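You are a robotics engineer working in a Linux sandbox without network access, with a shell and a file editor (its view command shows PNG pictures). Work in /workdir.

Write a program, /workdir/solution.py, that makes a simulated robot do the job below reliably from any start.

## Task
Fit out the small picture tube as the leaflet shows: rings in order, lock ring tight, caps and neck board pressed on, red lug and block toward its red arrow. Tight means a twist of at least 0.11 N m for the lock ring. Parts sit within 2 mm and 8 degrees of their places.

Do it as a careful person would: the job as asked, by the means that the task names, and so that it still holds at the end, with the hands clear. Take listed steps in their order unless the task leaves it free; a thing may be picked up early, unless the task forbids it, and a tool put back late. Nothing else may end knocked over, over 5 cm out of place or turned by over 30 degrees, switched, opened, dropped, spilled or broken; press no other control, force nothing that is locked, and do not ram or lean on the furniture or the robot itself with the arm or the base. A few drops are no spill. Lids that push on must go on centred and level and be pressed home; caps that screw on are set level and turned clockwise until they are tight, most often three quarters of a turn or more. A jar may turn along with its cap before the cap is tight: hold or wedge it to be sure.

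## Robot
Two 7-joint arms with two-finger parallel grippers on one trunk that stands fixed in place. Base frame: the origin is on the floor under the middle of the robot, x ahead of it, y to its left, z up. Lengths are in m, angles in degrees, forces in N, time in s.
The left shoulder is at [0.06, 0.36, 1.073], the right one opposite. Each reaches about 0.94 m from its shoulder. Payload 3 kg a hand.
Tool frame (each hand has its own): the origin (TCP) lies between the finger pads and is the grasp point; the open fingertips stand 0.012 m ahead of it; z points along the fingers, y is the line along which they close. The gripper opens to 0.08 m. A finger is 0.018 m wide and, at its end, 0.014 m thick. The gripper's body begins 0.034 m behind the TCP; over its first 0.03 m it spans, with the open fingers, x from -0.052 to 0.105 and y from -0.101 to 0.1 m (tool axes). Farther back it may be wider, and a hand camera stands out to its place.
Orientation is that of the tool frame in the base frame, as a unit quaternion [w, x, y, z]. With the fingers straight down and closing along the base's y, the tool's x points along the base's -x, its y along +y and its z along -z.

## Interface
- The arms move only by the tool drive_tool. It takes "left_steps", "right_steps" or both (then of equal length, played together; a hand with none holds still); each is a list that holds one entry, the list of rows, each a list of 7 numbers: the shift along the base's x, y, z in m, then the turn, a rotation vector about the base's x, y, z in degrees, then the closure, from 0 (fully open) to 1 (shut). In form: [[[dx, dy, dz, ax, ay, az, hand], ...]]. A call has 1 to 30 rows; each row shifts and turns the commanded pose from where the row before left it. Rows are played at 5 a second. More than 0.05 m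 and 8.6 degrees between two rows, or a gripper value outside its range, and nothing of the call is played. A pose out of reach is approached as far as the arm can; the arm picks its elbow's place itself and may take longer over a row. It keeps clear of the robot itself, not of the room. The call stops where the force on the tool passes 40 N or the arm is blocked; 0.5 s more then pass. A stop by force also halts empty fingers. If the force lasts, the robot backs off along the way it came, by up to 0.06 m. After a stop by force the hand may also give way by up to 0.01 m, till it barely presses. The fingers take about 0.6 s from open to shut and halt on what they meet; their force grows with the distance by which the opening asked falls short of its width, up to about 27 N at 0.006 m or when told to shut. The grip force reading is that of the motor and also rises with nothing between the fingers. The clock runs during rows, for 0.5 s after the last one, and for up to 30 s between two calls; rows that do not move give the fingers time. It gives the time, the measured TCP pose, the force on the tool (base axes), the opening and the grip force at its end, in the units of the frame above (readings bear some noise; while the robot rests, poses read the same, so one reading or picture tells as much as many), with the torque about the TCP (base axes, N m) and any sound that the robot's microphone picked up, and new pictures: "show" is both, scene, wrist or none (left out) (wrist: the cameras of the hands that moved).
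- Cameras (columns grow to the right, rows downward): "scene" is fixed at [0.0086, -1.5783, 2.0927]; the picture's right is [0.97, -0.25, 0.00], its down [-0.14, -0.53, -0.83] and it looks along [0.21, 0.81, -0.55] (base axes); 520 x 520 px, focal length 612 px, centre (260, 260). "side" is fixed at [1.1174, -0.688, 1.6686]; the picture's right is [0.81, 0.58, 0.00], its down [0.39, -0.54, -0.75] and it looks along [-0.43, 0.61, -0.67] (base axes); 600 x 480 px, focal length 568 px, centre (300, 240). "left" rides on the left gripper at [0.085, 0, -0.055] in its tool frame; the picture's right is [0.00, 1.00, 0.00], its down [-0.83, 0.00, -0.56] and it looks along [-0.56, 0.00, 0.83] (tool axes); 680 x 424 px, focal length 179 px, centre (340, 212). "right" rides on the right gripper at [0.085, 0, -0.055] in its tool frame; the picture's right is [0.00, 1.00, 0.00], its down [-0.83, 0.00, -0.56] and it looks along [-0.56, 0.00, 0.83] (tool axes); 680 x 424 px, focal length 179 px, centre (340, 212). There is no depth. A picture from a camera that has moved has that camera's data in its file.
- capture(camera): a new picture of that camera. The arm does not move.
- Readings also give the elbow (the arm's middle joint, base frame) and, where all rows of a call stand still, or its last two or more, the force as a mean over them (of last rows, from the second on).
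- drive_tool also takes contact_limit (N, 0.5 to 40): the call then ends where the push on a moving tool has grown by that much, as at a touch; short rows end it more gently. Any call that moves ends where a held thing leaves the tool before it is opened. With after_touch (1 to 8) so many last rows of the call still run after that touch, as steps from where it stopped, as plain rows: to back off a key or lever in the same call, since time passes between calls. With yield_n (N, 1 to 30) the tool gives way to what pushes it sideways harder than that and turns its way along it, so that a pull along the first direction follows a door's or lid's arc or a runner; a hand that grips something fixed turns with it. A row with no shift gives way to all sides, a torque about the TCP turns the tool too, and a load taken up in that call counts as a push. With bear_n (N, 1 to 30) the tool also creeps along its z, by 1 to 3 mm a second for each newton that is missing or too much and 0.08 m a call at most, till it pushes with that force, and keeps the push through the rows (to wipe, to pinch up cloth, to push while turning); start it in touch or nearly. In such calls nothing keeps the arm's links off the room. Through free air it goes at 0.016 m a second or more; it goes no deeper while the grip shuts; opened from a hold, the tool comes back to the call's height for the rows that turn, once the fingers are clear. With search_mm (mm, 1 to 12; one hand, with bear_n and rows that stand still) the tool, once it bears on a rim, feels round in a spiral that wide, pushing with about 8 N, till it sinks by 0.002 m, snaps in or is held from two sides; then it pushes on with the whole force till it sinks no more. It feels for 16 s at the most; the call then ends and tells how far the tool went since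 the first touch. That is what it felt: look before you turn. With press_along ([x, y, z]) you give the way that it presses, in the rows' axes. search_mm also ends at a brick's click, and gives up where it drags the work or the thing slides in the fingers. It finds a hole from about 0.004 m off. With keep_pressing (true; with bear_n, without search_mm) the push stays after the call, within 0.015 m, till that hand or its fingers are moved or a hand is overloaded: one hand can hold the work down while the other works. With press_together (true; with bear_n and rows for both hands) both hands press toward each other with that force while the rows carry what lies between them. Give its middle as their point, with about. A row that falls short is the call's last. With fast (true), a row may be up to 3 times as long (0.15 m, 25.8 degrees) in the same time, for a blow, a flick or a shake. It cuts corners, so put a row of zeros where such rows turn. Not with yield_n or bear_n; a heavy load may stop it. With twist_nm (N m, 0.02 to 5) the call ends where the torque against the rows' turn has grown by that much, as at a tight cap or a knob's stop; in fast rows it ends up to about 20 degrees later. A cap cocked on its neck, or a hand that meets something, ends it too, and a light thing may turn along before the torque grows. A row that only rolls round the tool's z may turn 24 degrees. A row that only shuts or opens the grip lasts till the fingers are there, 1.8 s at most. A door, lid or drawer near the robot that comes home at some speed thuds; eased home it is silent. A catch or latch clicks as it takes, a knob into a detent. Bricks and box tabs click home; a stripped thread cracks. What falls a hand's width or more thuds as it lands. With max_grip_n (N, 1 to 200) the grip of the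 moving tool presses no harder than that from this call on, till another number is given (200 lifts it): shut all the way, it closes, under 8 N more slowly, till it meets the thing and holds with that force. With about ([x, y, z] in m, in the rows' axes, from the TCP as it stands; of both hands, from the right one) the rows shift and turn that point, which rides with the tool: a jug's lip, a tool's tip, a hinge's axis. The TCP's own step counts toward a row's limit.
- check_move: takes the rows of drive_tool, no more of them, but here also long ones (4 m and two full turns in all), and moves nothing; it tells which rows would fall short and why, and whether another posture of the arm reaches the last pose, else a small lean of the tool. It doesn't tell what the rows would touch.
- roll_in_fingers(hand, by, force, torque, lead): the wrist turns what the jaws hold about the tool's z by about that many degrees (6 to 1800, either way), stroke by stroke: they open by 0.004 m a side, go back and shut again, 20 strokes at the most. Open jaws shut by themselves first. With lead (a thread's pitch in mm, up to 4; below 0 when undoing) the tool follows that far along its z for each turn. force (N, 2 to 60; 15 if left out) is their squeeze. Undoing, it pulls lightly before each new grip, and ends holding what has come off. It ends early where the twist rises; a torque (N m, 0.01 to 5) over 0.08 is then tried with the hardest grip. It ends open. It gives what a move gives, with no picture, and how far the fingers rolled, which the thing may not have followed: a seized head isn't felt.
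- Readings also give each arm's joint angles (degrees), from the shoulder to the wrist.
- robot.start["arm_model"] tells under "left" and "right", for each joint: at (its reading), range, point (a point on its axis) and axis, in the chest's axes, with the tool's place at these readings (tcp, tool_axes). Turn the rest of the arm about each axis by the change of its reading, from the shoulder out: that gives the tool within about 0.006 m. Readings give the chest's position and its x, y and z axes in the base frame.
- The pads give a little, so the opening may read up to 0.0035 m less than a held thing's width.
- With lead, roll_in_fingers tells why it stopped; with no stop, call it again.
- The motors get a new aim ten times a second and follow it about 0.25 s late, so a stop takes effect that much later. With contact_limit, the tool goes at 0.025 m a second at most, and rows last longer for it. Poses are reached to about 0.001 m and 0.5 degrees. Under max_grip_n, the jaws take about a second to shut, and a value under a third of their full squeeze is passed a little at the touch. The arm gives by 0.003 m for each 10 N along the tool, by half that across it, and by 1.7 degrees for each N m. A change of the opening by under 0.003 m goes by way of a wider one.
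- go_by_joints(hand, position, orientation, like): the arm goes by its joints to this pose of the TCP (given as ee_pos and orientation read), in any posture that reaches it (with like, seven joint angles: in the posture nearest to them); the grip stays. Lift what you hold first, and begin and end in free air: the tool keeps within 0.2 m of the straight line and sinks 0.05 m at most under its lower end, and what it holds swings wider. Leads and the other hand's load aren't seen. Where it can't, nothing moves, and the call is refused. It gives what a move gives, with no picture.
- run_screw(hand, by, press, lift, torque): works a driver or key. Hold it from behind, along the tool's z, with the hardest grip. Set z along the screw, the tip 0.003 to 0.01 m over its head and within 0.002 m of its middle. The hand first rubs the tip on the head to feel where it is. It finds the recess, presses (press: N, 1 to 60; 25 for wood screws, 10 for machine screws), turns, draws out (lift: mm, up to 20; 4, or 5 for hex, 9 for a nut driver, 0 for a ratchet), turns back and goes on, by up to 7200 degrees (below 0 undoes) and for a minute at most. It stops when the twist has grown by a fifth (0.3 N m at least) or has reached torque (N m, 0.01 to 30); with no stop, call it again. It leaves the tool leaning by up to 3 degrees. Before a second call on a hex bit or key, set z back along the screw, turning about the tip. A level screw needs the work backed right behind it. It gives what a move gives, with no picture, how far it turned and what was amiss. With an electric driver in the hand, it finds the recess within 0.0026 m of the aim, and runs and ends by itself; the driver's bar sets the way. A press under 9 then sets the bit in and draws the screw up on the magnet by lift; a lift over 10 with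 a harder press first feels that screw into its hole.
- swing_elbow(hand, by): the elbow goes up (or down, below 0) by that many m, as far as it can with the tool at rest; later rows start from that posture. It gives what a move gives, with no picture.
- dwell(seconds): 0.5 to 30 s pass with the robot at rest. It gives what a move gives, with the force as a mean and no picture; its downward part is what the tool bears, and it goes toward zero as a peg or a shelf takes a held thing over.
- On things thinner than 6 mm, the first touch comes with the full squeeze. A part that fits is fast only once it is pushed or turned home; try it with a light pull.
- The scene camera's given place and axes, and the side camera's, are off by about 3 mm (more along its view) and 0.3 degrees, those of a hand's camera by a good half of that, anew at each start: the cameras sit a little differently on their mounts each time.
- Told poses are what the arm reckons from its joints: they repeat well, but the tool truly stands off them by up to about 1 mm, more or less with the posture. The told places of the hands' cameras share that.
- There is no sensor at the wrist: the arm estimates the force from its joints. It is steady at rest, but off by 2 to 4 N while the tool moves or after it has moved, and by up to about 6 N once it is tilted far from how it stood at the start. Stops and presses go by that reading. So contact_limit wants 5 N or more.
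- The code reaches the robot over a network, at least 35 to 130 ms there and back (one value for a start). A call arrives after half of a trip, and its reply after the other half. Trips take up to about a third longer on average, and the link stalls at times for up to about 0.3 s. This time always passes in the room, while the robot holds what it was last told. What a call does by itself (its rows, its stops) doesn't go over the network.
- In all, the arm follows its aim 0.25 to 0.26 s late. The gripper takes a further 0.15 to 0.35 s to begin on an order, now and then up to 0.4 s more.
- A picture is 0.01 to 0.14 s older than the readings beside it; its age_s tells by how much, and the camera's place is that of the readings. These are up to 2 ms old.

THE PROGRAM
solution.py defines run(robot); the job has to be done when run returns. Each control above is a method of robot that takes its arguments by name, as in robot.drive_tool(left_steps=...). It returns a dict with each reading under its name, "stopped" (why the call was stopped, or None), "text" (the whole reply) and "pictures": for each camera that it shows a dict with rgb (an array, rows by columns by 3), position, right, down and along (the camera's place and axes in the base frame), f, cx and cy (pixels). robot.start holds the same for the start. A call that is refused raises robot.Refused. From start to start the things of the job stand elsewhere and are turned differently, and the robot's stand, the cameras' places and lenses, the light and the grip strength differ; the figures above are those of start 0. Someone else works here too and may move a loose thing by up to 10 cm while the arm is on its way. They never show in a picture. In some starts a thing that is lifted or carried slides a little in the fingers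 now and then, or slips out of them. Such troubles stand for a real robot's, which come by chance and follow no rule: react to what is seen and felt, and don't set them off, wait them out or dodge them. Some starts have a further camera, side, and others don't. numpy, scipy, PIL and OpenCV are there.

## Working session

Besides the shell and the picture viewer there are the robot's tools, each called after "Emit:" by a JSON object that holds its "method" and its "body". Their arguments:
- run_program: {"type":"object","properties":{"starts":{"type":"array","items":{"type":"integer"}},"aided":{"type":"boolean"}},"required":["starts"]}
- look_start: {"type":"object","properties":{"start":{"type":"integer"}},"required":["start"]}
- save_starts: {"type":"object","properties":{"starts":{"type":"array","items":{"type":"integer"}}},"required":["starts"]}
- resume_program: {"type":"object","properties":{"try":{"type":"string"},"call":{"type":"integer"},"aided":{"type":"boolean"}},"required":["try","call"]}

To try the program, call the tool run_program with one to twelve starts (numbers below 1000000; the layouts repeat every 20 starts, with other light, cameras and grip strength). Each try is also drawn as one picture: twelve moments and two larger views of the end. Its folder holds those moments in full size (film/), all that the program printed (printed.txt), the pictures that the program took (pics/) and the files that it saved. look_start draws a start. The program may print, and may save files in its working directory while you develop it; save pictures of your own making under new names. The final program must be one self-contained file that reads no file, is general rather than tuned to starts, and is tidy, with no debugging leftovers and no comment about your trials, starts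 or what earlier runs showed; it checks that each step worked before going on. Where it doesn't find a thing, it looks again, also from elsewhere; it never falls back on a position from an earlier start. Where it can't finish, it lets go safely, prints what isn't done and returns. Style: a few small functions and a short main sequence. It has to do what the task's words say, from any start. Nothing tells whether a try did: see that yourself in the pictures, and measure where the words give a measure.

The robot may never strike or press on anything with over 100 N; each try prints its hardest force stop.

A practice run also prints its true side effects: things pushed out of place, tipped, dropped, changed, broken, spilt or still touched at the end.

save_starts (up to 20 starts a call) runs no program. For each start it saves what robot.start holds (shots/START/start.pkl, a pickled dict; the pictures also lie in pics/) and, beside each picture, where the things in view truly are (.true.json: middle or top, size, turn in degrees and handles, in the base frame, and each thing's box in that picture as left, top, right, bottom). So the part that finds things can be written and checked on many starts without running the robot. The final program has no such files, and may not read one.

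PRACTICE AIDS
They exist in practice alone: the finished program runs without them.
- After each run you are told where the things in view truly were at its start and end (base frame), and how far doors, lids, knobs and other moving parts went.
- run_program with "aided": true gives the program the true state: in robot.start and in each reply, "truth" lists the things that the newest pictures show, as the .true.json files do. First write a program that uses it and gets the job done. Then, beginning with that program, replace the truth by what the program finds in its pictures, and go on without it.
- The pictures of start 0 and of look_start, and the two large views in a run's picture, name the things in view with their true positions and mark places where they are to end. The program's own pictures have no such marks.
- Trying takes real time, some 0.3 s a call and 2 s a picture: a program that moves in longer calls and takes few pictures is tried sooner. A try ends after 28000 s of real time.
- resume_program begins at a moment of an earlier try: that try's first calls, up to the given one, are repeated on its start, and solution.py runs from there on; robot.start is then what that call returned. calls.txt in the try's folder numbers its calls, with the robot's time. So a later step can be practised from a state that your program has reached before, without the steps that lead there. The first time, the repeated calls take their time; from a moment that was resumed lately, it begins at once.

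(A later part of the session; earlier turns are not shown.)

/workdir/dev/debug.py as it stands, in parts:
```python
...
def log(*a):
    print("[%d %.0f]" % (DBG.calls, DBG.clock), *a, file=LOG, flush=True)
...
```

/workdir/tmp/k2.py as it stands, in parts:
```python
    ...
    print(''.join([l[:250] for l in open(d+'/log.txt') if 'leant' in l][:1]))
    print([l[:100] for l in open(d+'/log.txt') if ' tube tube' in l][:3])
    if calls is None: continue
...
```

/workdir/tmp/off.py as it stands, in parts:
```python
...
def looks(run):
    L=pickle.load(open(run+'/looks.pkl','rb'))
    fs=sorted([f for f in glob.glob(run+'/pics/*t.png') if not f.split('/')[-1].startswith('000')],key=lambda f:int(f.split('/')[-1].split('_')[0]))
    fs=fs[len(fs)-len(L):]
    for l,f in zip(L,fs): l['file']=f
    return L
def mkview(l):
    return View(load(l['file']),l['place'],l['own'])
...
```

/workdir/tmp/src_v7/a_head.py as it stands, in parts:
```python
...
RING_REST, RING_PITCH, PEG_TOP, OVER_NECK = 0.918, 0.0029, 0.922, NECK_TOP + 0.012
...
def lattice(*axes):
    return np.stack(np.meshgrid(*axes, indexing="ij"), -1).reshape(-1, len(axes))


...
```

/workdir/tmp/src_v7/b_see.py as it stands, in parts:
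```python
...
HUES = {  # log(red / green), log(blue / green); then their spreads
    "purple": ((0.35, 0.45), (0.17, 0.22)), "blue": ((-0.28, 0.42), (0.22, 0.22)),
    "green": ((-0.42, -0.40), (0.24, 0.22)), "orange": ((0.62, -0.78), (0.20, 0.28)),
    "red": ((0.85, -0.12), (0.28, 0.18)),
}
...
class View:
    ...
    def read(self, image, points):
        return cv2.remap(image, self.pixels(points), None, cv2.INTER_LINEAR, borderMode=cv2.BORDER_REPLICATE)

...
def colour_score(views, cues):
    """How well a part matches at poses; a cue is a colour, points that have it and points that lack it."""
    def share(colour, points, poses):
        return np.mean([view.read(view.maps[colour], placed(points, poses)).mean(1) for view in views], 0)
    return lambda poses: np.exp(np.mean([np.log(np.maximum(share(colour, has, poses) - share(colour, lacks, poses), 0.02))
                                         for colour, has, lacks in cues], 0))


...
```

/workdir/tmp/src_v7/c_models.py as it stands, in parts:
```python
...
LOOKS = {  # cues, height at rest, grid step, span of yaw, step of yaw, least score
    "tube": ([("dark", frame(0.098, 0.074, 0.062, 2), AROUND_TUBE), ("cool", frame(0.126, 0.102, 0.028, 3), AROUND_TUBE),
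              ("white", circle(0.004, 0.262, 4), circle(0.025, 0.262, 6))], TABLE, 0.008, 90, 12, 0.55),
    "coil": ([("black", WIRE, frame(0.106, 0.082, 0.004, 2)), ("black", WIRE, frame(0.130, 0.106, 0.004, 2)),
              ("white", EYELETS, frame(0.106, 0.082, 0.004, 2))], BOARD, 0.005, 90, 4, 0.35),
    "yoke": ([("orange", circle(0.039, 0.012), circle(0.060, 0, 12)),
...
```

```bash
cd /workdir && cat src/g_steps.py src/h_main.py
```

```text
# ---------------------------------------------------------------- the steps

def sight_neck(job, view):
    """Corrects the tube's place by where the view shows the top of its neck and, once it is on, the yoke's rim."""
    cues, edges = (NECK_TOP_CUES, NECK_RIM) if job.loose("yoke") else (YOKE_RIM_CUES, NECK_RIM + YOKE_RIM)
    pose, match = search(colour_score([view], cues), job.tube.pose, (0.01, 0.01, 0, 0, 0), (0.002, 0.002, 1, 1, 1))
    pose, score = search(edge_score([view], edges), pose, (0.002, 0.002, 0, 0, 0), (0.001, 0.001, 1, 1, 1))
    debug_fit("neck %s %.2f" % ((pose - job.tube.pose)[:2], match), "tube", pose, score)  #dbg
    if match + score < 0.45:
        raise Trouble("the neck isn't where it was")
    job.move_tube(pose)


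def look_past(way, target, distance):
    """A view with the held part that far short of the target, so that the camera sees past it."""
    hand, pose = way.hand, backed(combined(target, way.hold), distance)
    if np.linalg.norm((pose - hand.aim)[:2]) > distance + 0.015:
        carry(way, pose)
    hand.go(np.r_[hand.aim[:2], pose[2:]], pose)
    return hand.look()


def snap_on(way, rise, force):
    """Lowers the held part from that far over its target, presses it home, and tells whether it snapped."""
    hand, seat = way.hand, combined(way.target, way.hold)
    hand.settle(moved(seat, up=rise))
    hand.feel(seat, 5)
    log("down", hand.pose - hand.unwound(seat), hand.read("ft_force"))  #dbg
    snapped = "snap" in hand.reply["text"] or hand.press(force)
    log("pressed", snapped, hand.pose - hand.unwound(seat), hand.read("ft_force"))  #dbg
    return snapped


def sight_held(way, view, span, least):
    """Corrects the hold by how the view shows the part in the fingers, within span of it."""
    tool, turn = way.hand.pose, way.hold * (0, 0, 0, 1, 0)
    hold = seen_from(turn, way.hold)
    edges = [(inner - hold[:3], outer - hold[:3]) for inner, outer in EDGES[way.part.kind]]
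    handle, score = search(edge_score([view], edges), level(tool), span, (0.001, 0.001, 0.001, 1, 0.5))
    log("in hand", way.part.kind, handle - level(tool), "%.2f" % score)  #dbg
    if score < least:
        raise Trouble(f"the {way.part.kind} hangs askew")
    way.hold = combined(turn, seen_from(np.r_[placed(-hold[:3], handle)[0], handle[3:]], tool))


def hardest_post(job):
    return max(min(effort(job, hand, combined(all_round(job.on_tube(CAP_SEAT, post), 7.5), hold), 0.028).min()
                   for hand in job.hands for _, hold in GRIPS["cap"][0]) for post in POSTS)


def draw_nearer(job, way):
    """Slides the tube a little toward the robot, by the seated coil's handle, if that brings a far post within reach."""
    way.part.pose, way.part.fitted = way.target, True
    there, shift, before = job.tube.pose, -0.035 * turned(way.target)[:, 0], hardest_post(job)
    if before < 3 or shift[0] > -0.025:
        return
    job.move_tube(moved(there, shift))
    loose = np.array([part.pose[:3] for part in job.parts if not part.fitted and part is not job.tube])
    log("nearer", before, hardest_post(job), crowding(loose, 0.01, [job.tube]))  #dbg
    if hardest_post(job) + crowding(loose, 0.01, [job.tube]) < before - 2:
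        way.target = way.part.pose
        way.hand.drive(between(way.hand.aim, moved(way.hand.aim, shift), 0.004))
    else:
        job.move_tube(there)


def check_coil(job, coil):
    view = measure_tube(job)
    pose, score = search(edge_score([view], EDGES["coil"]), coil.pose, (0.006, 0.006, 0, 3, 6), (0.001, 0.001, 1, 1, 1))
    log("coil seated", pose - coil.pose, "%.2f" % score)  #dbg
    if score < 0.07 or np.any(abs(pose - coil.pose) > (0.004, 0.004, 0, 2, 2.5)):
        coil.fitted = False
        raise Trouble("the coil doesn't sit on all four posts")


def fit_coil(job):
    if job.loose("coil"):
        way = take(job, lambda: plan(job, job.loose("coil")[0], all_round(job.on_tube(COIL_SEAT), 180)))
        hand = way.hand
        carry(way, moved(combined(way.target, way.hold), up=0.06))
        sight_held(way, hand.look(), (0.004, 0.004, 0.006, 1, 12), 0.12)
        seat = combined(way.target, way.hold)
        hand.settle(moved(seat, up=0.026))
        if not hand.lower(seat[2] - 0.001, 0.005):
            raise Trouble("the coil doesn't go over the pins")
        log("coil down", hand.pose - hand.unwound(seat), hand.read("ft_force"))  #dbg
        draw_nearer(job, way)
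        release(job)
    check_coil(job, job.last_way.part)


def sight_pin(view, target):
    """The target pose, moved onto the dark pin that the view shows in the coil's pale eyelet."""
    expected = np.r_[target[:3], heading(view.place - target[:3]), 0]
    edges, light = edge_score([view], PIN_EDGES), np.log(view.rgb.mean(2) + 7)

    def score(poses):
        eyelet, pin = (np.median(view.read(light, placed(points, poses)), 1) for points in (EYELET_TOP, PIN_SHAFT))
        return edges(poses) + 0.1 * np.nan_to_num(np.tanh(3 * (eyelet - pin))) - 2000 * ((poses - expected) ** 2).sum(1)
    pose, best = search(score, expected, (0.005, 0.005, 0, 0, 0), (0.001, 0.001, 1, 1, 1))
    log("pin", (pose - target)[:2], "%.2f" % best)  #dbg
    if best < 0.22:
        raise Trouble("the post isn't where it was")
    return np.r_[pose[:3], target[3:]]


def easiest_places(job, cap, hands, holds):
    """The free poses on the tray's bare strip that the holds get at most easily, and their cost."""
    poses = np.vstack([all_round(place) for place in job.bare_strip()])
    costs = np.min([effort(job, hand, combined(poses, hold), 0.028, cap) for hand in hands for hold in holds], 0)
    costs += [50 * any(apart(pose, part.pose) < 0.035 for part in job.parts if part is not cap) for pose in poses]
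    return poses[costs < costs.min() + 0.2], costs.min()


def tipped_hold(way):
    return hold_at(0.0125, 20 if way.hold[4] < 0 else -45, inset=TIPS)


def plan_lying(job, cap):
    """A way to stand a cap up, or first to lay it on the tray's bare strip so that this is easy."""
    ways = ways_to(job, cap, level(cap.pose)[None], "cap to tip")
    for way in ways:
        way.cost += easiest_places(job, cap, [way.hand], [tipped_hold(way)])[1]
    way = easiest(ways)
    poses, cost = easiest_places(job, cap, job.hands, [hold for _, hold in GRIPS["cap to tip"][0]])
    return way if on_strip(job, cap) and way.cost < 3 * cost + 3.5 else plan(job, cap, poses, "cap to move")


def next_cap(job):
    """The next move of a cap: one that lies is stood up, and one that no hand can take to a post goes onto a peg."""
    caps = job.loose("cap")
    for cap in caps:
        if cap.pose[4]:
            return plan_lying(job, cap)
    posts = [job.on_tube(CAP_SEAT, post) for post in POSTS]
    posts = [post for post in posts if all(np.linalg.norm((post - part.pose)[:3]) > 0.03 for part in job.parts)]
    ways = [[plan(job, cap, all_round(post, 7.5)) for post in posts] for cap in caps]
    pairings = [[row[k] for row, k in zip(ways, order)] for order in itertools.permutations(range(len(posts)))]
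    way = easiest(min(pairings, key=lambda pairs: sum(way.cost for way in pairs)))
    if way.cost > 6 and way.part.pose[2] < PEG_TOP:
        middle = min(job.pegs(), key=lambda peg: max(apart(peg.pose, hand.shoulder) for hand in job.hands))
        return plan(job, way.part, all_round(np.r_[middle.pose[:2], PEG_TOP, 0, 0]))
    return way


def stand_up(job, way):
    """Tips the held cap most of a quarter turn and lets it go; one that lay settles on its mouth."""
    hold, lean = tipped_hold(way), way.part.pose[4] - 90
    poses, _ = easiest_places(job, way.part, [way.hand], [hold])
    way.target = min(poses, key=lambda pose: abs(way.hand.roll(combined(pose, hold)) - way.hand.roll(way.hand.aim)))
    carry(way, moved(combined(way.target, hold), up=0.025))
    set_down(job, combined(way.target, hold))
    way.part.pose = way.target + (0, 0, 0, way.hold[3], lean)


def fit_cap(job):
    for _ in range(10):
        way = take(job, lambda: next_cap(job))
        if way.grip == "cap to tip":
            stand_up(job, way)
        elif way.target[2] != CAP_SEAT:
            set_down(job, combined(way.target, way.hold))
        else:
            for _ in range(2):
                way.target = sight_pin(look_past(way, moved(way.target, up=0.035), PEEK), way.target)
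                if snap_on(way, 0.018, 24):
                    return release(job)
            break
    raise Trouble("the cap didn't snap on")


def fit_yoke(job):
    if job.loose("yoke"):
        over = NECK_TOP + 0.03
        way = take(job, lambda: plan(job, job.loose("yoke")[0], job.on_tube(YOKE_SEAT)[None], lead_in=(0.072, over - YOKE_SEAT)))
        view, gripped_at = look_past(way, job.on_tube(over), 0.072), way.hold[2]
        sight_held(way, view, (0, 0, 0.028, 0, 0), 0.2)
        sight_neck(job, view)
        way.target = job.on_tube(YOKE_SEAT)
        way.hand.settle(combined(job.on_tube(over), way.hold))
        if not way.hand.lower(YOKE_SEAT + gripped_at - 0.003, 0.008 + 1.5 * max(way.hold[2] - gripped_at, 0)):
            raise Trouble("the yoke doesn't go down the neck")
        log("yoke down", way.hand.pose - way.hand.unwound(combined(way.target, way.hold)), way.hand.read("ft_force"))  #dbg
        release(job)
    sight_lug(job)


def ways_for_ring(job, ring, height):
    """Ways to bring a ring to the neck or, if it is off its peg, back onto a free one first."""
    if on_peg(ring):
        return [plan(job, ring, all_round(job.on_tube(height)), lead_in=(0, OVER_NECK - height))]
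    others = [other.pose for other in job.rings() if other is not ring]
    free = [peg.pose for peg in job.pegs() if all(apart(other, peg.pose) > 0.03 for other in others)]
    peg = min(free, key=lambda peg: apart(peg, ring.pose), default=None)
    if peg is None:
        raise Trouble("no peg is free")
    return [plan(job, ring, all_round(peg), grip) for grip in ("stray ring", "stray ring by its tabs")]


def take_ring(job, colour, height):
    for _ in range(4):
        way = take(job, lambda: easiest([way for ring in job.loose(colour) for way in ways_for_ring(job, ring, height)]))
        if not way.grip:
            min(job.pegs(), key=lambda peg: apart(peg.pose, way.part.pose)).pose[:2] = way.part.pose[:2]
            return way
        set_down(job, combined(way.target, way.hold))
    raise Trouble("the ring doesn't go back onto its peg")


def sight_ring(way, view):
    """Corrects the hold by where the view shows the ring: its rims are edges, and the band between them has none."""
    (outer, _), (_, inner) = edges = EDGES[way.part.kind]
    rims, band = edge_score([view], edges), edge_score([view], [(side, (outer + inner) / 2) for side in (outer, inner)])
    tool = level(way.hand.pose)

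    def score(holds):
        poses = tool - holds @ turned(tool).T @ np.eye(3, 5)
        return rims(poses) - 0.6 * band(poses)
    hold, best = search(score, way.hold[:3] + (0.002, 0, 0.004), (0.007, 0.001, 0.006), (0.001, 0.001, 0.002))
    log("ring in hand", hold - way.hold[:3], "%.2f" % best)  #dbg
    way.hold = np.r_[hold[:2], way.hold[2:]]


def thread_on(job, colour, height):
    """Picks a ring up and lets it go round the neck and the yoke's sleeve, at the height."""
    way = take_ring(job, colour, height)
    hand, over = way.hand, np.r_[way.target[:2], OVER_NECK, way.target[3:]]
    view = look_past(way, over, 0)
    sight_ring(way, view)
    sight_neck(job, view)
    way.target[:2] = job.tube.pose[:2]
    hand.settle(combined(np.r_[way.target[:2], over[2:]], way.hold))
    if not hand.lower(height + way.hold[2], SLEEVE_TOP - 0.003 - height):
        raise Trouble("the ring doesn't go onto the sleeve")
    log("ring down", hand.pose - hand.unwound(combined(way.target, way.hold)), hand.read("ft_force"))  #dbg
    release(job)


def tamp(job, way, seat):
    """Feels with the fingertips how far over its seat a ring on the neck lies."""
    hand, pose = way.hand, combined(np.r_[job.tube.pose[:2], seat, way.target[3:]], way.hold)
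    pose[2] = seat + thickness(way.part.kind) + 0.015
    if apart(hand.aim, pose) > 0.02:
        job.other(hand).park()
        hand.closure = 0
        hand.travel(moved(pose, up=0.045))
        hand.settle(moved(pose, up=0.045))
    hand.grip(0.034)
    hand.feel(moved(pose, up=-0.005), 6, 0.003)
    log("tamped", hand.pose[2] - pose[2], hand.read("ft_force"))  #dbg
    return hand.pose[2] - pose[2]


def ease_down(way, caught_at, height):
    """Takes hold of a ring that is caught on the sleeve, and lowers it to the height."""
    hand = way.hand
    hand.go(moved(hand.aim, up=0.005))
    hand.grip(0.07)
    hand.feel(np.r_[hand.aim[:2], caught_at + way.hold[2], hand.aim[3:]])
    if hand.holds():
        hand.lower(height + way.hold[2], 0.002)
    hand.grip(0.07)
    hand.go(moved(hand.aim, up=0.025))


def fit_ring(job, place):
    """Puts on the ring that has that place in the order, and makes sure that it lies on the stack."""
    colour = RING_ORDER[place]
    seat = LOCK_REST if colour == "black" else COLLAR_TOP + place * RING_PITCH
    height = np.clip(seat + 0.009, 1.103, LOCK_REST)
    for _ in range(4):
        if len(job.rings(fitted=True)) == place:
            thread_on(job, colour, height)
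        ring, excess = job.last_way.part, tamp(job, job.last_way, seat)
        if excess > 0.005:
            ease_down(job.last_way, seat + excess, height)
        elif excess < -0.65 * thickness(colour):
            job.last_way.hand.go(moved(job.last_way.hand.aim, up=0.025))
            find(job, [ring], job.tube.pose, 0.25)
            ring.fitted = False
        else:
            return
    raise Trouble("the ring doesn't lie on the stack")


def sight_lug(job):
    """Finds how far the yoke's lug is turned; it is looked at from its own side, where the arrow lies apart from it."""
    for turn in (0, -70, 70, -140, 140):
        guess = moved(job.on_tube(YOKE_SEAT), yaw=job.lug + turn)
        pose, score = best_yaw([overlook(job, placed((0, -0.11, 0), guess)[0])], LUG, guess, 39)
        debug_fit("lug", "yoke", pose, score)  #dbg
        if score > 0.2:
            job.lug = wrap(pose[3] - job.tube.pose[3])
            return
    raise Trouble("the lug isn't to be seen")


def reach_lock_ring(job, way):
    """Brings the open hand down round the lock ring."""
    way.target[:2] = job.tube.pose[:2]
    pose = combined(way.target, way.hold)
    way.hand.closure = 1 - 0.055 / 0.08
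    way.hand.travel(moved(pose, up=0.06))
    way.hand.settle(moved(pose, up=0.02))
    if way.hand.feel(pose, 8) and way.hand.pose[2] > pose[2] + 0.003:
        raise Trouble("the fingers don't get round the lock ring")


def orbit(way, turn):
    """Turns the hand about the neck."""
    start, way.target = way.target, moved(way.target, yaw=turn)
    if way.hand.drive(combined(between(start, way.target), way.hold)):
        raise Trouble("the hand met something")


def twist_of_stroke(job, way, turn):
    """Turns the lock ring clockwise, and gives the twist that the hand at the lug feels at the end."""
    hand, helper = way.hand, job.other(way.hand)
    hand.grip(0)
    orbit(way, -turn)
    job.free_thread -= turn
    if hand.read("finger_gap") < 0.037:
        raise Trouble("the fingers came off the lock ring")
    loaded = helper.force()
    log("   ", turn, hand.read("ft_force"), hand.read("finger_gap"), debug_truth(hand, "lock", "yoke", "tube") if turn < 30 else "")  #dbg
    hand.grip(0.055)
    return (loaded - helper.force()) @ turned(way.stop)[:, 1] * LUG_RADIUS


def screw_down(job, way):
    """Long strokes while the thread runs free, then short ones; tells whether the twist got well over 0.11 N m."""
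    first = way.target[3]
    while job.free_thread + way.swing > -400:
        turn = way.sweep if job.free_thread + way.swing > way.sweep else 20
        if first - way.target[3] + turn > way.sweep + 1:
            orbit(way, first - way.target[3])
        twist = twist_of_stroke(job, way, turn)
        log("stroke", "%.2f" % twist)  #dbg
        if twist > 0.2:
            return True
    job.free_thread = 0
    return False


def tighten(job):
    """One hand turns the lock ring; the other keeps the yoke from turning along, by its lug."""
    measure_tube(job)
    sight_lug(job)
    sight_neck(job, overlook(job, job.tube.pose, plan_tightening(job).hand))
    way = plan_tightening(job)
    hand, helper = way.hand, job.other(way.hand)
    log("tightening", hand.name, "%.1f" % way.cost, combined(way.target, way.hold), way.sweep, way.stop, way.swing)  #dbg
    hand.park()
    helper.closure = 1
    clear = moved(way.stop, -0.025 * turned(level(way.stop))[:, 0], 0.01)
    helper.travel(clear)
    helper.settle(clear)
    helper.feel(way.stop)
    log("stop", helper.pose - helper.unwound(way.stop), helper.read("ft_force"))  #dbg
    reach_lock_ring(job, way)
    job.lug -= way.swing
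    tight = screw_down(job, way)
    hand.park()
    helper.go(clear)
    if not tight:
        raise Trouble("the lock ring doesn't get tight")


def align_lug(job):
    """Turns the yoke, by its tight lock ring, till the lug points to the arrow."""
    for _ in range(5):
        measure_tube(job)
        sight_lug(job)
        if abs(job.lug) < 3:
            return
        way, turn = plan_tightening(job), -job.lug
        strokes = int(abs(turn) // way.sweep) + 1
        way.target = moved(way.target, yaw=-way.sweep / 2 - turn / strokes / 2)
        sight_neck(job, overlook(job, job.tube.pose, way.hand))
        reach_lock_ring(job, way)
        for stroke in range(strokes):
            if stroke:
                orbit(way, -turn / strokes)
            way.hand.grip(0)
            orbit(way, turn / strokes)
            way.hand.grip(0.055)
            job.lug += turn / strokes
    raise Trouble("the lug doesn't stay toward the arrow")


def hand_over(job, given):
    """Passes the neck board to the other hand in mid-air, each hand giving it a quarter turn; gives the new way."""
    giver, taker, hold = given.hand, job.other(given.hand), hold_at(0.006, -25, x=0.020)
    places = np.vstack([all_round(moved(place, up=PLATE)) for place in (job.board_place, *job.bare_strip())])
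    target = places[effort(job, taker, combined(places, hold), 0.08, given.part).argmin()]
    way = SimpleNamespace(part=given.part, hand=taker, hold=hold, width=0.056, turn=0, target=target)
    giving, taking = (combined([0.58, -0.04, 1.3, -90 * one.hand.side, 90], one.hold) for one in (given, way))
    carry(given, giving)
    taker.closure = 0
    taker.travel(moved(taking, (0, 0.05 * taker.side, 0)))
    taker.feel(taking, 8)
    taker.grip(0)
    log("handed", taker.pose - taker.unwound(taking), giver.pose - giver.unwound(giving), taker.read("finger_gap"), taker.read("ft_force"))  #dbg
    if taker.read("finger_gap") > 0.05:
        job.way, way.part.pose = way, target
    leaving = job.other(job.way.hand)
    leaving.grip(leaving.read("finger_gap") + 0.006)
    leaving.go(moved(leaving.aim, (0, 0.06 * leaving.side, 0)))
    leaving.park()
    if leaving is taker:
        raise Trouble("the other hand didn't get hold of the neck board")
    return way


def set_upright(job, board):
    """Gets a fallen neck board to stand on its socket."""
    for _ in range(4):
        views = look_round(job, plan(job, board, board.pose[None]))
        board.pose, score, upturned = fit_plate(views, board.pose)
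        if score < 0.2:
            find(job, [board], board.pose, 0.15)
        elif upturned or board.pose[4]:
            flat = np.r_[board.pose[:2], BOARD + PLATE, board.pose[3], 0]
            way = plan(job, board, all_round(flat, 180), "board by its socket" if upturned else None)
            log("way", way.grip, way.hand.name, "%.1f" % way.cost, grasp_pose(way))  #dbg
            if way.cost > MOST_EFFORT:
                raise Trouble("no hand gets at the neck board safely")
            job.other(way.hand).park()
            approach(job, way.hand, moved(grasp_pose(way), up=0.04))
            pick_up(job, way)
            way = hand_over(job, way) if upturned else way
            set_down(job, moved(combined(way.target, way.hold), up=-0.002))
        else:
            board.kind, board.pose = "board", moved(board.pose, up=-PLATE)
            return
    raise Trouble("the neck board doesn't stand up")


def fit_board(job):
    for board in job.loose("fallen board"):
        set_upright(job, board)
    way = take(job, lambda: easiest(plan(job, job.loose("board")[0], job.on_tube(NECK_TOP)[None], grip, (0.03, 0.03))
                                    for grip in ("board", "board by its edges")))
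    for _ in range(3):
        sight_neck(job, look_past(way, job.on_tube(NECK_TOP + 0.05), 0.055))
        way.target = job.on_tube(NECK_TOP - 0.014)
        if snap_on(way, 0.022, 25):
            return release(job)
    raise Trouble("the neck board didn't snap on")


# ---------------------------------------------------------------- the job

STEPS = [("finding the parts", survey), ("the coil", fit_coil), *[("a cap", fit_cap)] * 4, ("the yoke", fit_yoke),
         *[(f"a {colour} ring", partial(fit_ring, place=place)) for place, colour in enumerate(RING_ORDER)],
         ("tightening the lock ring", tighten), ("turning the lug to the arrow", align_lug), ("the neck board", fit_board)]


def attempt(job, name, step):
    """Does a step, starting afresh after trouble, and tells whether it got done."""
    job.mishaps = []
    for _ in range(7):
        log("=====", name); DBG.tag = name  #dbg
        try:
            if job.mishaps:
                start_afresh(job)
            step(job)
            return True
        except Trouble as trouble:
            print(f"Trouble with {name}: {trouble}.")
            log("TROUBLE", name, trouble)  #dbg
            job.mishaps += [hand.pose for hand in job.hands]
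    return False


def run(robot):
    job = Job(robot)
    DBG.job = job  #dbg
    to_do = list(itertools.dropwhile(lambda step: attempt(job, *step), STEPS))
    try:
        let_go(job)
    except Trouble as trouble:
        print(f"The hands may not be clear: {trouble}.")
    print("Not done: " + ", ".join(name for name, _ in to_do) + "." if to_do else "All done.")
```

```bash
cd /workdir && cat tmp/hue.py; echo ------; cat tmp/v3.py; echo -----; cat tmp/off.py; echo ----; cat mk.sh; cat dev/debug.py; ls; ls runs 2>/dev/null | tail -5; ls shots | head -50
```

```text
exec(open('/workdir/tmp/off.py').read())
import re
out=[]
for run in sorted(glob.glob('runs/02[68]_start*')+glob.glob('runs/032_start*')):
    L={l['call']:l for l in looks(run)}
    seen=set()
    for line in open(run+'/log.txt'):
        m=re.match(r'\[(\d+) \d+\] spot (green|blue|purple) \[([^\]]*)\] ([\d.]+)',line)
        if not m: continue
        c,kind,pose,score=int(m[1]),m[2],np.array(m[3].split(),float),float(m[4])
        key=(kind,L[c]['hand'],round(L[c]['place'][2],1),round(pose[0],1),round(pose[1],1))
        if key in seen: continue
        seen.add(key)
        pic=load(L[c]['file']); v=View.__new__(View); v.place=L[c]['place']; v.axes=np.array([pic[k] for k in ("right","down","along")]); v.f,v.centre=pic['f'],np.array([pic['cx'],pic['cy']])-0.5
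        rgb=cv2.GaussianBlur(np.float32(pic['rgb']),(0,0),0.7)
        h=np.log(np.median(v.read(rgb,placed(BAND,pose)[None])[0],0)+7); w=np.log(np.median(rgb[385:420,100:580].reshape(-1,3),0)+7)
        out.append((run[5:],c,kind,L[c]['hand'],v.place[2],score,h[0]-h[1],h[2]-h[1],w[0]-w[1],w[2]-w[1]))
pickle.dump(out,open('tmp/hue.pkl','wb'))
for kind in ('green','blue','purple'):
  for near in (True,False):
    a=np.array([o[5:] for o in out if o[2]==kind and (o[4]<1.25)==near])
    print(kind,'near' if near else 'far',len(a),'mean',a[:,1:3].mean(0),'sd',a[:,1:3].std(0),'min',a[:,1:3].min(0),'max',a[:,1:3].max(0),'corr %.2f'%np.corrcoef(a[:,1:3].T)[0,1],'wb sd',(a[:,1:3]-a[:,3:5]).std(0))
print([ (o[:3],o[5],np.round(o[6:8],2)) for o in out if o[5]<0.53])
------
exec(open('/workdir/tmp/off.py').read())
log=print
src=open('/workdir/src/c_models.py').read(); exec(src[src.index('def fit_plate'):src.index('def refine')])
def test(run,calls,near):
    L=[l for l in looks(run) if l['call'] in calls]; V=[mkview(l) for l in L]
    cues,h,step,_,_,least=LOOKS['fallen board']
    for v,l in zip(V,L):
        print(l['call'],*search(colour_score([v],cues),np.array([*near,h,0,0]),(0.15,0.15,0,0,0),(step,step,1,1,1)))
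    r=spot_part(V[0],'fallen board',np.array(near),0.1,[])
    t=time.time(); print(fit_plate(V,r),time.time()-t)
test('runs/028_start87',(902,907,912,917),(0.62,0.6))
test('runs/026_start67',(928,933,995),(0.6,0.6))
test('runs/027_start6',(84,87,90,93),(0.61,0.52))
test('runs/028_start87',(876,879),(0.61,0.57))
-----
import sys,pickle,glob,time,json; sys.path.insert(0,'/workdir/tmp')
from PIL import Image, ImageDraw
exec(''.join(l for f in sorted(glob.glob('/workdir/src/*.py')) for l in open(f) if '#dbg' not in l))
from tools import load,row,top,proj
np.set_printoptions(precision=4,suppress=True,linewidth=200)
NAMES = {"fallen board": "neck", "tube": "tube", "coil": "coil", "yoke": "yoke", "board": "neck", "cap": "cap", "grey": "spacer", "black": "lock", "purple": "magnet", "green": "magnet", "blue": "magnet"}
def looks(run):
    L=pickle.load(open(run+'/looks.pkl','rb'))
    fs=sorted([f for f in glob.glob(run+'/pics/*t.png') if not f.split('/')[-1].startswith('000')],key=lambda f:int(f.split('/')[-1].split('_')[0]))
    fs=fs[len(fs)-len(L):]
    for l,f in zip(L,fs): l['file']=f
    return L
def mkview(l):
    return View(load(l['file']),l['place'],l['own'])
def draw(l,sets=(),crop=None,scale=1):
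    c=load(l['file']); c['position']=l['place']
    im=Image.fromarray(c['rgb'])
    if crop is None: crop=(0,0,680,424)
    elif len(crop)==2:
        u,v=proj(c,np.array(crop[0])); r=crop[1]; crop=(int(u-r),int(v-r),int(u+r),int(v+r))
    im=im.crop(crop); im=im.resize((int(im.width*scale),int(im.height*scale)),Image.BICUBIC); d=ImageDraw.Draw(im)
    for P,col in zip(sets,['cyan','yellow','magenta','lime']*9):
        for u,v in (proj(c,P)-crop[:2])*scale: d.ellipse([u-1,v-1,u+1,v+1],fill=col)
    d.text((2,2),l['file'].split('/')[-3][4:]+' '+l['file'].split('/')[-1][:5]+' '+l['tag'],fill='yellow')
    return im
----
#!/bin/bash
# mk.sh dev [extra.py] : development build;  mk.sh : final build
cd /workdir
if [ -z "$1" ]; then cat src/*.py | grep -v '#dbg' > solution.py
else shift; cat src/*.py dev/debug.py "$@" > solution.py; fi
python3 -m py_compile solution.py && wc -l solution.py


import pickle, time, os
np.set_printoptions(precision=4, suppress=True, linewidth=200)
DBG = SimpleNamespace(truth=[], looks=[], tag="", t0=time.time(), clock=0, calls=0, joints=[])
SKIP = ('clock', 'left_', 'right_', 'chest', 'left joints', 'right joints', 'stops so far')
LOG = open("log.txt", "w")
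def log(*a):
    print("[%d %.0f]" % (DBG.calls, DBG.clock), *a, file=LOG, flush=True)
def debug_look(hand, r):
    DBG.calls += 1
    DBG.truth = r.get("truth") or []
    DBG.looks.append(dict(call=DBG.calls, hand=hand.name, tag=DBG.tag, pose=hand.pose, gap=hand.read("finger_gap"), place=hand.at(hand.camera),
                          own=[hand.at(c) for c in in_view(hand.read("finger_gap"))], truth=DBG.truth))
    way = DBG.job.way
    ts = [t for t in DBG.truth if way and way.hand is hand and NAMES[way.part.kind] in t["name"]]
    if ts:
        t = min(ts, key=lambda t: np.linalg.norm(hand.pose[:3] - t["centre"]))
        pose = hand.pose * (1, 1, 1, 1, 0) - (0, 0, 0, way.hold[3], 0)
        log("inhand", ((t["centre"] - pose[:3]) @ turned(pose) + way.hold[:3]) * 1000, "tilt", t["tilt"], "yaw %.0f" % wrap(t["yaw"] - pose[3], 180), hand.read("finger_gap"))
    pickle.dump(DBG.looks, open("looks.pkl", "wb")); pickle.dump(DBG.joints, open("joints.pkl", "wb"))
def debug_reply(hand, control, arguments):
    r = hand.reply
    DBG.clock = r["clock"]; DBG.calls += 1
    DBG.joints.append((DBG.calls, hand.name, hand.pose, hand.read("joint angles"), hand.read("elbow")))
    ex = [x.replace("the force on the tool changed by as much as was asked", "touch").split("; the commanded")[0][:200] for x in r["text"].split("\n") if not x.startswith(SKIP)]
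    if control == "go_by_joints": ex.append("BY JOINTS %s -> %s" % (DBG.joints[-2][3], DBG.joints[-1][3]))
    if ex and control != "dwell": log("  >>", hand.name[0], "|".join(ex), hand.pose, hand.read("ft_force"))
NAMES = {"fallen board": "neck", "tube": "tube", "coil": "coil", "yoke": "yoke", "board": "neck", "cap": "cap", "grey": "spacer", "black": "lock", "purple": "magnet", "green": "magnet", "blue": "magnet"}
def debug_fit(how, kind, pose, score):
    ts = [t for t in DBG.truth if NAMES[kind] in t["name"]]
    e = ""
    if ts:
        t = min(ts, key=lambda t: np.linalg.norm(pose[:2] - t["centre"][:2]))
        e = "err %s yaw %.0f z %.3f tilt %s" % (((pose[:2] - t["centre"][:2]) * 1000).round(1), wrap(pose[3] - t["yaw"], 180), t["centre"][2], t["tilt"])
    log(how, kind, pose, "%.2f" % score, e)
def debug_fits(fits):
    log("   fits", ["%.3f/%d:%.2f" % (p[2], p[4], s) for p, s in fits])
def debug_truth(hand, *names):
    if "truth" not in hand.robot.start: return ""
    hand.look()
    return [(t["centre"], t["yaw"]) for n in names for t in DBG.truth if n in t["name"]]
__pycache__
dev
mk.sh
pics
runs
shots
solution.py
src
start0
tmp
032_start114
032_start118
032_start87
032_start95
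032_start96
0
1
10
11
12
13
14
15
16
17
18
19
2
20
21
22
23
24
25
26
27
28
29
3
30
31
32
33
34
35
36
37
38
39
4
40
41
42
43
44
45
46
47
48
49
5
50
51
52
53
```

```bash
cd /workdir && cat > tmp/hue2.py <<'EOF'
exec(open('/workdir/tmp/off.py').read())
import re
OLD=dict(HUES)
NEW=dict(HUES, purple=((0.32,0.46),(0.17,0.24)), blue=((-0.25,0.42),(0.23,0.24)), green=((-0.45,-0.47),(0.26,0.24)))
res={}
for run in sorted(glob.glob('runs/02[68]_start*')+glob.glob('runs/032_start*')):
    L={l['call']:l for l in looks(run)}
    by={}
    for line in open(run+'/log.txt'):
        m=re.match(r'\[(\d+) \d+\] spot (green|blue|purple|board) \[([^\]]*)\] ([\d.]+)',line)
        if not m: continue
        by.setdefault(int(m[1]),[]).append((m[2],np.array(m[3].split(),float),float(m[4])))
    for c,items in by.items():
        if c not in L: continue
        far=L[c]['place'][2]>1.25
        if not far and min(i[2] for i in items)>0.62 and items[0][0]!='board': continue
        for name,H in (('old',OLD),('new',NEW)):
            HUES.update(H); v=mkview(L[c])
            for kind,pose,score in items:
                s=colour_score([v],LOOKS[kind][0])(pose[None])[0]
                res.setdefault((kind,far,name),[]).append((s,score,run[5:],c))
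            if far and len(items)>=6:
                for kind in ('green','blue','purple'):
                    known=[i[1] for i in items if i[0]==kind]
                    mid=np.mean([i[1] for i in items],0)
                    g=mid*(1,1,0,0,0)+lattice(np.arange(-.3,.3,.003),np.arange(-.3,.3,.003),[RING_REST],[0],[0])
                    g=g[np.all([np.linalg.norm(g[:,:2]-k[:2],axis=1)>0.02 for k in known],0)]
                    f=colour_score([v],LOOKS[kind][0]); s=np.concatenate([f(p) for p in np.array_split(g,12)])
                    res.setdefault((kind,'false',name),[]).append((-s.max(),0,run[5:],c,g[s.argmax(),:2].round(2)))
for k in sorted(res,key=str):
    a=sorted(res[k],key=lambda t:t[0]); print(k,len(a),'med %.2f'%np.median([t[0] for t in a]),[("%.2f"%t[0],)+t[2:] for t in a[:4]])
EOF
time python3 tmp/hue2.py
```

```text
('blue', 'false', 'new') 36 med -0.19 [('-0.46', '026_start66', 22, array([ 0.56, -0.05])), ('-0.22', '028_start89', 22, array([0.73, 0.03])), ('-0.21', '026_start73', 22, array([ 0.55, -0.05])), ('-0.21', '026_start60', 21, array([ 0.77, -0.12]))]
('blue', 'false', 'old') 36 med -0.17 [('-0.37', '026_start66', 22, array([ 0.56, -0.05])), ('-0.20', '026_start73', 22, array([ 0.55, -0.05])), ('-0.20', '028_start89', 22, array([0.73, 0.03])), ('-0.20', '032_start103', 18, array([0.66, 0.06]))]
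('blue', np.False_, 'new') 2 med 0.60 [('0.59', '032_start107', 604), ('0.60', '026_start67', 610)]
('blue', np.False_, 'old') 2 med 0.61 [('0.60', '032_start107', 604), ('0.62', '026_start67', 610)]
('blue', np.True_, 'new') 74 med 0.74 [('0.51', '026_start66', 22), ('0.51', '026_start66', 22), ('0.58', '028_start84', 22), ('0.60', '032_start102', 21)]
('blue', np.True_, 'old') 74 med 0.66 [('0.41', '026_start66', 22), ('0.41', '026_start66', 22), ('0.48', '028_start84', 22), ('0.51', '032_start102', 21)]
('board', np.False_, 'new') 63 med 0.47 [('0.06', '026_start67', 1139), ('0.06', '026_start67', 995), ('0.06', '026_start67', 1067), ('0.19', '028_start87', 907)]
('board', np.False_, 'old') 63 med 0.55 [('0.07', '026_start67', 1139), ('0.07', '026_start67', 995), ('0.08', '026_start67', 1067), ('0.20', '028_start87', 907)]
('board', np.True_, 'new') 218 med 0.17 [('0.05', '028_start89', 45), ('0.05', '026_start49', 45), ('0.06', '026_start49', 40), ('0.06', '028_start89', 40)]
('board', np.True_, 'old') 218 med 0.20 [('0.05', '028_start89', 45), ('0.05', '026_start49', 45), ('0.06', '026_start49', 40), ('0.06', '028_start89', 40)]
('green', 'false', 'new') 36 med -0.17 [('-0.20', '032_start110', 22, array([0.45, 0.01])), ('-0.20', '026_start79', 21, array([ 0.63, -0.11])), ('-0.20', '032_start103', 18, array([0.6 , 0.06])), ('-0.19', '028_start89', 22, array([ 0.65, -0.  ]))]
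('green', 'false', 'old') 36 med -0.19 [('-0.21', '026_start79', 21, array([ 0.63, -0.11])), ('-0.20', '026_start64', 22, array([ 0.62, -0.  ])), ('-0.20', '028_start89', 22, array([ 0.65, -0.  ])), ('-0.20', '032_start95', 21, array([ 0.64, -0.11]))]
('green', np.False_, 'new') 72 med 0.61 [('0.58', '032_start105', 484), ('0.58', '032_start105', 587), ('0.58', '032_start105', 848), ('0.58', '032_start105', 706)]
('green', np.False_, 'old') 72 med 0.42 [('0.39', '032_start105', 484), ('0.39', '032_start105', 706), ('0.39', '032_start105', 603), ('0.39', '032_start105', 832)]
('green', np.True_, 'new') 114 med 0.70 [('0.52', '026_start66', 22), ('0.54', '026_start66', 22), ('0.60', '028_start92', 22), ('0.61', '032_start102', 21)]
('green', np.True_, 'old') 114 med 0.66 [('0.50', '026_start66', 22), ('0.52', '032_start105', 492), ('0.52', '032_start105', 531), ('0.53', '032_start105', 325)]
('purple', 'false', 'new') 36 med -0.21 [('-0.23', '026_start77', 22, array([ 0.61, -0.06])), ('-0.23', '032_start108', 22, array([ 0.56, -0.11])), ('-0.22', '028_start89', 22, array([ 0.66, -0.06])), ('-0.22', '026_start61', 21, array([ 0.72, -0.05]))]
('purple', 'false', 'old') 36 med -0.21 [('-0.23', '032_start108', 22, array([ 0.56, -0.11])), ('-0.22', '026_start77', 22, array([ 0.61, -0.06])), ('-0.22', '028_start99', 21, array([ 0.65, -0.16])), ('-0.22', '028_start91', 21, array([ 0.69, -0.09]))]
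('purple', np.False_, 'new') 6 med 0.64 [('0.61', '032_start106', 215), ('0.62', '026_start73', 485), ('0.63', '026_start79', 304), ('0.65', '032_start107', 447)]
('purple', np.False_, 'old') 6 med 0.60 [('0.55', '026_start73', 485), ('0.59', '032_start107', 447), ('0.60', '032_start106', 215), ('0.61', '026_start67', 419)]
('purple', np.True_, 'new') 73 med 0.81 [('0.52', '032_start103', 18), ('0.61', '032_start110', 22), ('0.65', '032_start107', 22), ('0.65', '026_start66', 22)]
('purple', np.True_, 'old') 73 med 0.79 [('0.44', '032_start103', 18), ('0.54', '032_start110', 22), ('0.57', '032_start107', 22), ('0.58', '026_start41', 22)]
real	1m20.315s
user	1m19.363s
sys	0m0.396s
```

```bash
cd /workdir && for r in runs/02[68]_start* runs/032_start*; do echo "$r $(grep -E 'spot tube|tube tube' $r/log.txt | head -4 | sed -E 's/\[[0-9]+ [0-9]+\] //; s/ +/ /g; s/tube tube/T/; s/spot tube/S/' | tr '\n' '|' | cut -c1-230)"; done
```

```text
runs/026_start41 S [0.7802 0.2188 0.9 3.375 0. ] 0.86 |T [0.7782 0.2195 0.9 2.7188 0. ] 0.41 |T [0.7784 0.2194 0.9 2.4062 0. ] 0.45 |T [0.7789 0.2204 0.9 2.7188 0. ] 0.45 |
runs/026_start49 S [ 0.7745 0.2213 0.9 -87.375 0. ] 0.90 |T [ 0.7734 0.2191 0.9 -89.375 0. ] 0.41 |T [ 0.7732 0.2194 0.9 -89.4688 0. ] 0.44 |T [ 0.771 0.2202 0.9 -89.1562 0. ] 0.45 |
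runs/026_start60 S [0.7675 0.097 0.9 7.875 0. ] 0.60 |T [0.7692 0.0974 0.9 9. 0. ] 0.44 |T [0.739 0.0943 0.9 9.0625 0. ] 0.47 |T [0.7401 0.091 0.9 9.3125 0. ] 0.46 |
runs/026_start61 S [0.7802 0.22 0.9 3.375 0. ] 0.85 |T [0.7779 0.2197 0.9 2.6875 0. ] 0.37 |T [0.778 0.2201 0.9 2.9375 0. ] 0.39 |T [0.7783 0.2195 0.9 3.3438 0. ] 0.40 |
runs/026_start62 S [ 0.5418 0.1345 0.9 -88.5 0. ] 0.87 |T [ 0.5378 0.1334 0.9 -84.625 0. ] 0.42 |T [ 0.5377 0.1333 0.9 -84.4375 0. ] 0.45 |T [ 0.5372 0.1341 0.9 -84.4688 0. ] 0.44 |
runs/026_start64 S [ 0.7408 0.231 0.9 -91.5 0. ] 0.83 |T [ 0.7394 0.2301 0.9 -95.8125 0. ] 0.42 |T [ 0.7393 0.2302 0.9 -95.3125 0. ] 0.46 |T [ 0.7426 0.2302 0.9 -95.8125 0. ] 0.47 |
runs/026_start66 S [ 0.6765 0.227 0.9 -97.5 0. ] 0.91 |T [ 0.6751 0.2259 0.9 -95.1562 0. ] 0.40 |T [ 0.6752 0.2258 0.9 -95.5 0. ] 0.45 |T [ 0.6749 0.2275 0.9 -96.0625 0. ] 0.44 |
runs/026_start67 S [ 0.687 0.2513 0.9 -4.875 0. ] 0.73 |T [ 0.687 0.2513 0.9 -5.8125 0. ] 0.45 |T [ 0.6549 0.2544 0.9 174.4688 0. ] 0.48 |T [ 0.6548 0.2547 0.9 173.9375 0. ] 0.48 |
runs/026_start73 S [ 0.573 0.1647 0.9 -87. 0. ] 0.92 |T [ 0.5712 0.1642 0.9 -87.25 0. ] 0.34 |T [ 0.5712 0.164 0.9 -86.875 0. ] 0.37 |T [ 0.5709 0.1647 0.9 -87.1875 0. ] 0.38 |
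runs/026_start76 S [ 0.7648 0.1295 0.9 -81.375 0. ] 0.68 |T [ 0.7662 0.1299 0.9 -82.6875 0. ] 0.39 |T [ 0.7664 0.1297 0.9 -82.5625 0. ] 0.43 |T [ 0.7681 0.1247 0.9 -82.5938 0. ] 0.42 |
runs/026_start77 S [0.6778 0.2405 0.9 0.75 0. ] 0.92 |T [0.678 0.2398 0.9 0.25 0. ] 0.42 |T [ 0.678 0.2397 0.9 180.1562 0. ] 0.46 |T [ 0.6761 0.2406 0.9 180.4688 0. ] 0.46 |
runs/026_start79 S [ 0.744 0.1185 0.9 -92.25 0. ] 0.67 |T [ 0.7504 0.1185 0.9 -95.7812 0. ] 0.39 |T [ 0.7505 0.1186 0.9 -95.625 0. ] 0.40 |T [ 0.7507 0.1186 0.9 -95.5625 0. ] 0.42 |
runs/028_start80 S [0.768 0.0977 0.9 8.25 0. ] 0.70 |T [0.7683 0.0976 0.9 9.4062 0. ] 0.36 |T [0.7376 0.0935 0.9 9.125 0. ] 0.39 |T [0.7423 0.0898 0.9 7.8125 0. ] 0.39 |
runs/028_start81 S [0.7798 0.219 0.9 3.75 0. ] 0.82 |T [0.7781 0.2194 0.9 2.625 0. ] 0.38 |T [0.7778 0.2192 0.9 2.6562 0. ] 0.42 |T [0.7763 0.2189 0.9 2.9375 0. ] 0.42 |
runs/028_start84 S [ 0.74 0.2297 0.9 83.625 0. ] 0.82 |T [ 0.7389 0.2297 0.9 84.375 0. ] 0.32 |T [ 0.7393 0.2294 0.9 264.5 0. ] 0.37 |T [ 0.7398 0.2296 0.9 265.25 0. ] 0.37 |
runs/028_start87 S [ 0.6865 0.252 0.9 -4.5 0. ] 0.77 |T [ 0.6868 0.252 0.9 -5.5625 0. ] 0.36 |T [ 0.6552 0.2552 0.9 174.5625 0. ] 0.39 |T [ 0.6527 0.2552 0.9 174.0625 0. ] 0.39 |
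runs/028_start89 S [ 0.7728 0.2238 0.9 -88.5 0. ] 0.91 |T [ 0.7732 0.2199 0.9 -89.25 0. ] 0.41 |T [ 0.7728 0.2203 0.9 -88.875 0. ] 0.44 |T [ 0.7728 0.2215 0.9 -88.6875 0. ] 0.44 |
runs/028_start91 S [ 0.6925 0.19 0.9 -93.375 0. ] 0.85 |T [ 0.6936 0.1878 0.9 -93.375 0. ] 0.40 |T [ 0.6939 0.1877 0.9 86.4062 0. ] 0.42 |T [ 0.6944 0.1915 0.9 86.3438 0. ] 0.43 |
runs/028_start92 S [ 0.683 0.2305 0.9 -4.875 0. ] 0.78 |T [ 0.6835 0.2311 0.9 -8.375 0. ] 0.40 |T [ 0.6836 0.2312 0.9 -8.125 0. ] 0.44 |T [ 0.6812 0.2282 0.9 -7.75 0. ] 0.45 |
runs/028_start93 S [ 0.571 0.166 0.9 -86.625 0. ] 0.79 |T [ 0.5711 0.1642 0.9 -87.5625 0. ] 0.39 |T [ 0.5694 0.1633 0.9 -86.9688 0. ] 0.40 |T [ 0.5681 0.1613 0.9 -86.5938 0. ] 0.39 |
runs/028_start95 S [ 0.704 0.1328 0.9 -88.125 0. ] 0.91 |T [ 0.7065 0.1341 0.9 -89.9062 0. ] 0.40 |T [ 0.7063 0.134 0.9 -90.1875 0. ] 0.44 |T [ 0.7062 0.1345 0.9 -89.9062 0. ] 0.43 |
runs/028_start96 S [ 0.8265 0.1402 0.9 -18.375 0. ] 0.58 |T [ 0.8037 0.1401 0.9 -37.5312 0. ] 0.10 |S [ 0.7665 0.129 0.9 -82.5 0. ] 0.93 |T [ 0.7666 0.1307 0.9 -82.0938 0. ] 0.41 |
runs/028_start97 S [0.6778 0.2395 0.9 1.125 0. ] 0.92 |T [0.6783 0.2401 0.9 0.2188 0. ] 0.32 |T [ 0.6785 0.2395 0.9 180.5938 0. ] 0.35 |T [ 0.678 0.2396 0.9 180.7188 0. ] 0.36 |
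runs/028_start99 S [ 0.7485 0.1182 0.9 -95.25 0. ] 0.73 |T [ 0.7502 0.1184 0.9 -95.4062 0. ] 0.31 |T [ 0.7484 0.1195 0.9 -94.7812 0. ] 0.35 |T [ 0.75 0.1195 0.9 -95.1875 0. ] 0.35 |
runs/032_start102 S [ 0.536 0.132 0.9 -84.75 0. ] 0.93 |T [ 0.5378 0.1339 0.9 -84.7188 0. ] 0.37 |T [ 0.538 0.134 0.9 -84.5625 0. ] 0.41 |T [ 0.5377 0.134 0.9 -84.5312 0. ] 0.42 |
runs/032_start103 S [ 0.675 0.2828 0.9 -92.625 0. ] 0.92 |T [ 0.6747 0.2822 0.9 -92.1562 0. ] 0.41 |T [ 0.6747 0.2822 0.9 -92.0625 0. ] 0.46 |T [ 0.6714 0.2823 0.9 -91.25 0. ] 0.46 |
runs/032_start105 S [ 0.7268 0.2295 0.9 -90. 0. ] 0.73 |T [ 0.731 0.2319 0.9 -93.2188 0. ] 0.37 |T [ 0.731 0.2321 0.9 -93.2188 0. ] 0.41 |T [ 0.7306 0.2332 0.9 -91.9062 0. ] 0.40 |
runs/032_start106 S [ 0.6745 0.2263 0.9 -97.125 0. ] 0.92 |T [ 0.6755 0.2265 0.9 -95.0938 0. ] 0.38 |T [ 0.6754 0.2264 0.9 -95.1562 0. ] 0.42 |T [ 0.6752 0.2248 0.9 -94.7188 0. ] 0.43 |
runs/032_start107 S [ 0.6878 0.2535 0.9 -4.125 0. ] 0.72 |T [ 0.6867 0.253 0.9 -5.625 0. ] 0.37 |T [ 0.6548 0.2568 0.9 174.25 0. ] 0.40 |T [ 0.6549 0.2569 0.9 174.3125 0. ] 0.40 |
runs/032_start108 S [ 0.606 0.1822 0.9 -89.25 0. ] 0.93 |T [ 0.6048 0.1854 0.9 -91.9375 0. ] 0.45 |T [ 0.6047 0.1851 0.9 -91.8125 0. ] 0.48 |T [ 0.6051 0.1857 0.9 -91.4062 0. ] 0.50 |
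runs/032_start110 S [ 0.5563 0.2127 0.9 -91.5 0. ] 0.72 |T [ 0.5544 0.215 0.9 -93. 0. ] 0.38 |T [ 0.5548 0.2151 0.9 -93.1875 0. ] 0.42 |T [ 0.5518 0.2152 0.9 -92.3438 0. ] 0.41 |
runs/032_start114 S [ 0.9055 0.431 0.9 -88.125 0. ] 0.60 |T [ 0.928 0.4433 0.9 -102.4062 0. ] 0.18 |S [ 0.9855 0.3253 0.9 -23.25 0. ] 0.69 |T [ 0.9761 0.3381 0.9 -16.1875 0. ] 0.22 |
runs/032_start118 S [ 0.671 0.2312 0.9 -83.25 0. ] 0.88 |T [ 0.6736 0.2304 0.9 -83.9062 0. ] 0.35 |T [ 0.6739 0.2304 0.9 -83.75 0. ] 0.38 |T [ 0.6757 0.2328 0.9 -84.4375 0. ] 0.39 |
runs/032_start87 S [ 0.6863 0.252 0.9 -4.125 0. ] 0.76 |T [ 0.6867 0.2518 0.9 -5.25 0. ] 0.36 |T [ 0.6555 0.2538 0.9 175.0625 0. ] 0.38 |T [ 0.6518 0.2565 0.9 172.8438 0. ] 0.39 |
runs/032_start95 S [ 0.7043 0.1338 0.9 -88.5 0. ] 0.90 |T [ 0.7064 0.1341 0.9 -89.9375 0. ] 0.39 |T [ 0.7066 0.1341 0.9 -90.2188 0. ] 0.44 |T [ 0.7062 0.1342 0.9 -89.9062 0. ] 0.44 |
runs/032_start96 S [ 0.8275 0.1403 0.9 -18.75 0. ] 0.56 |T [ 0.8001 0.1453 0.9 -35.5625 0. ] 0.09 |S [ 0.768 0.1295 0.9 -82.5 0. ] 0.94 |T [ 0.7667 0.1309 0.9 -82.2812 0. ] 0.41 |
```

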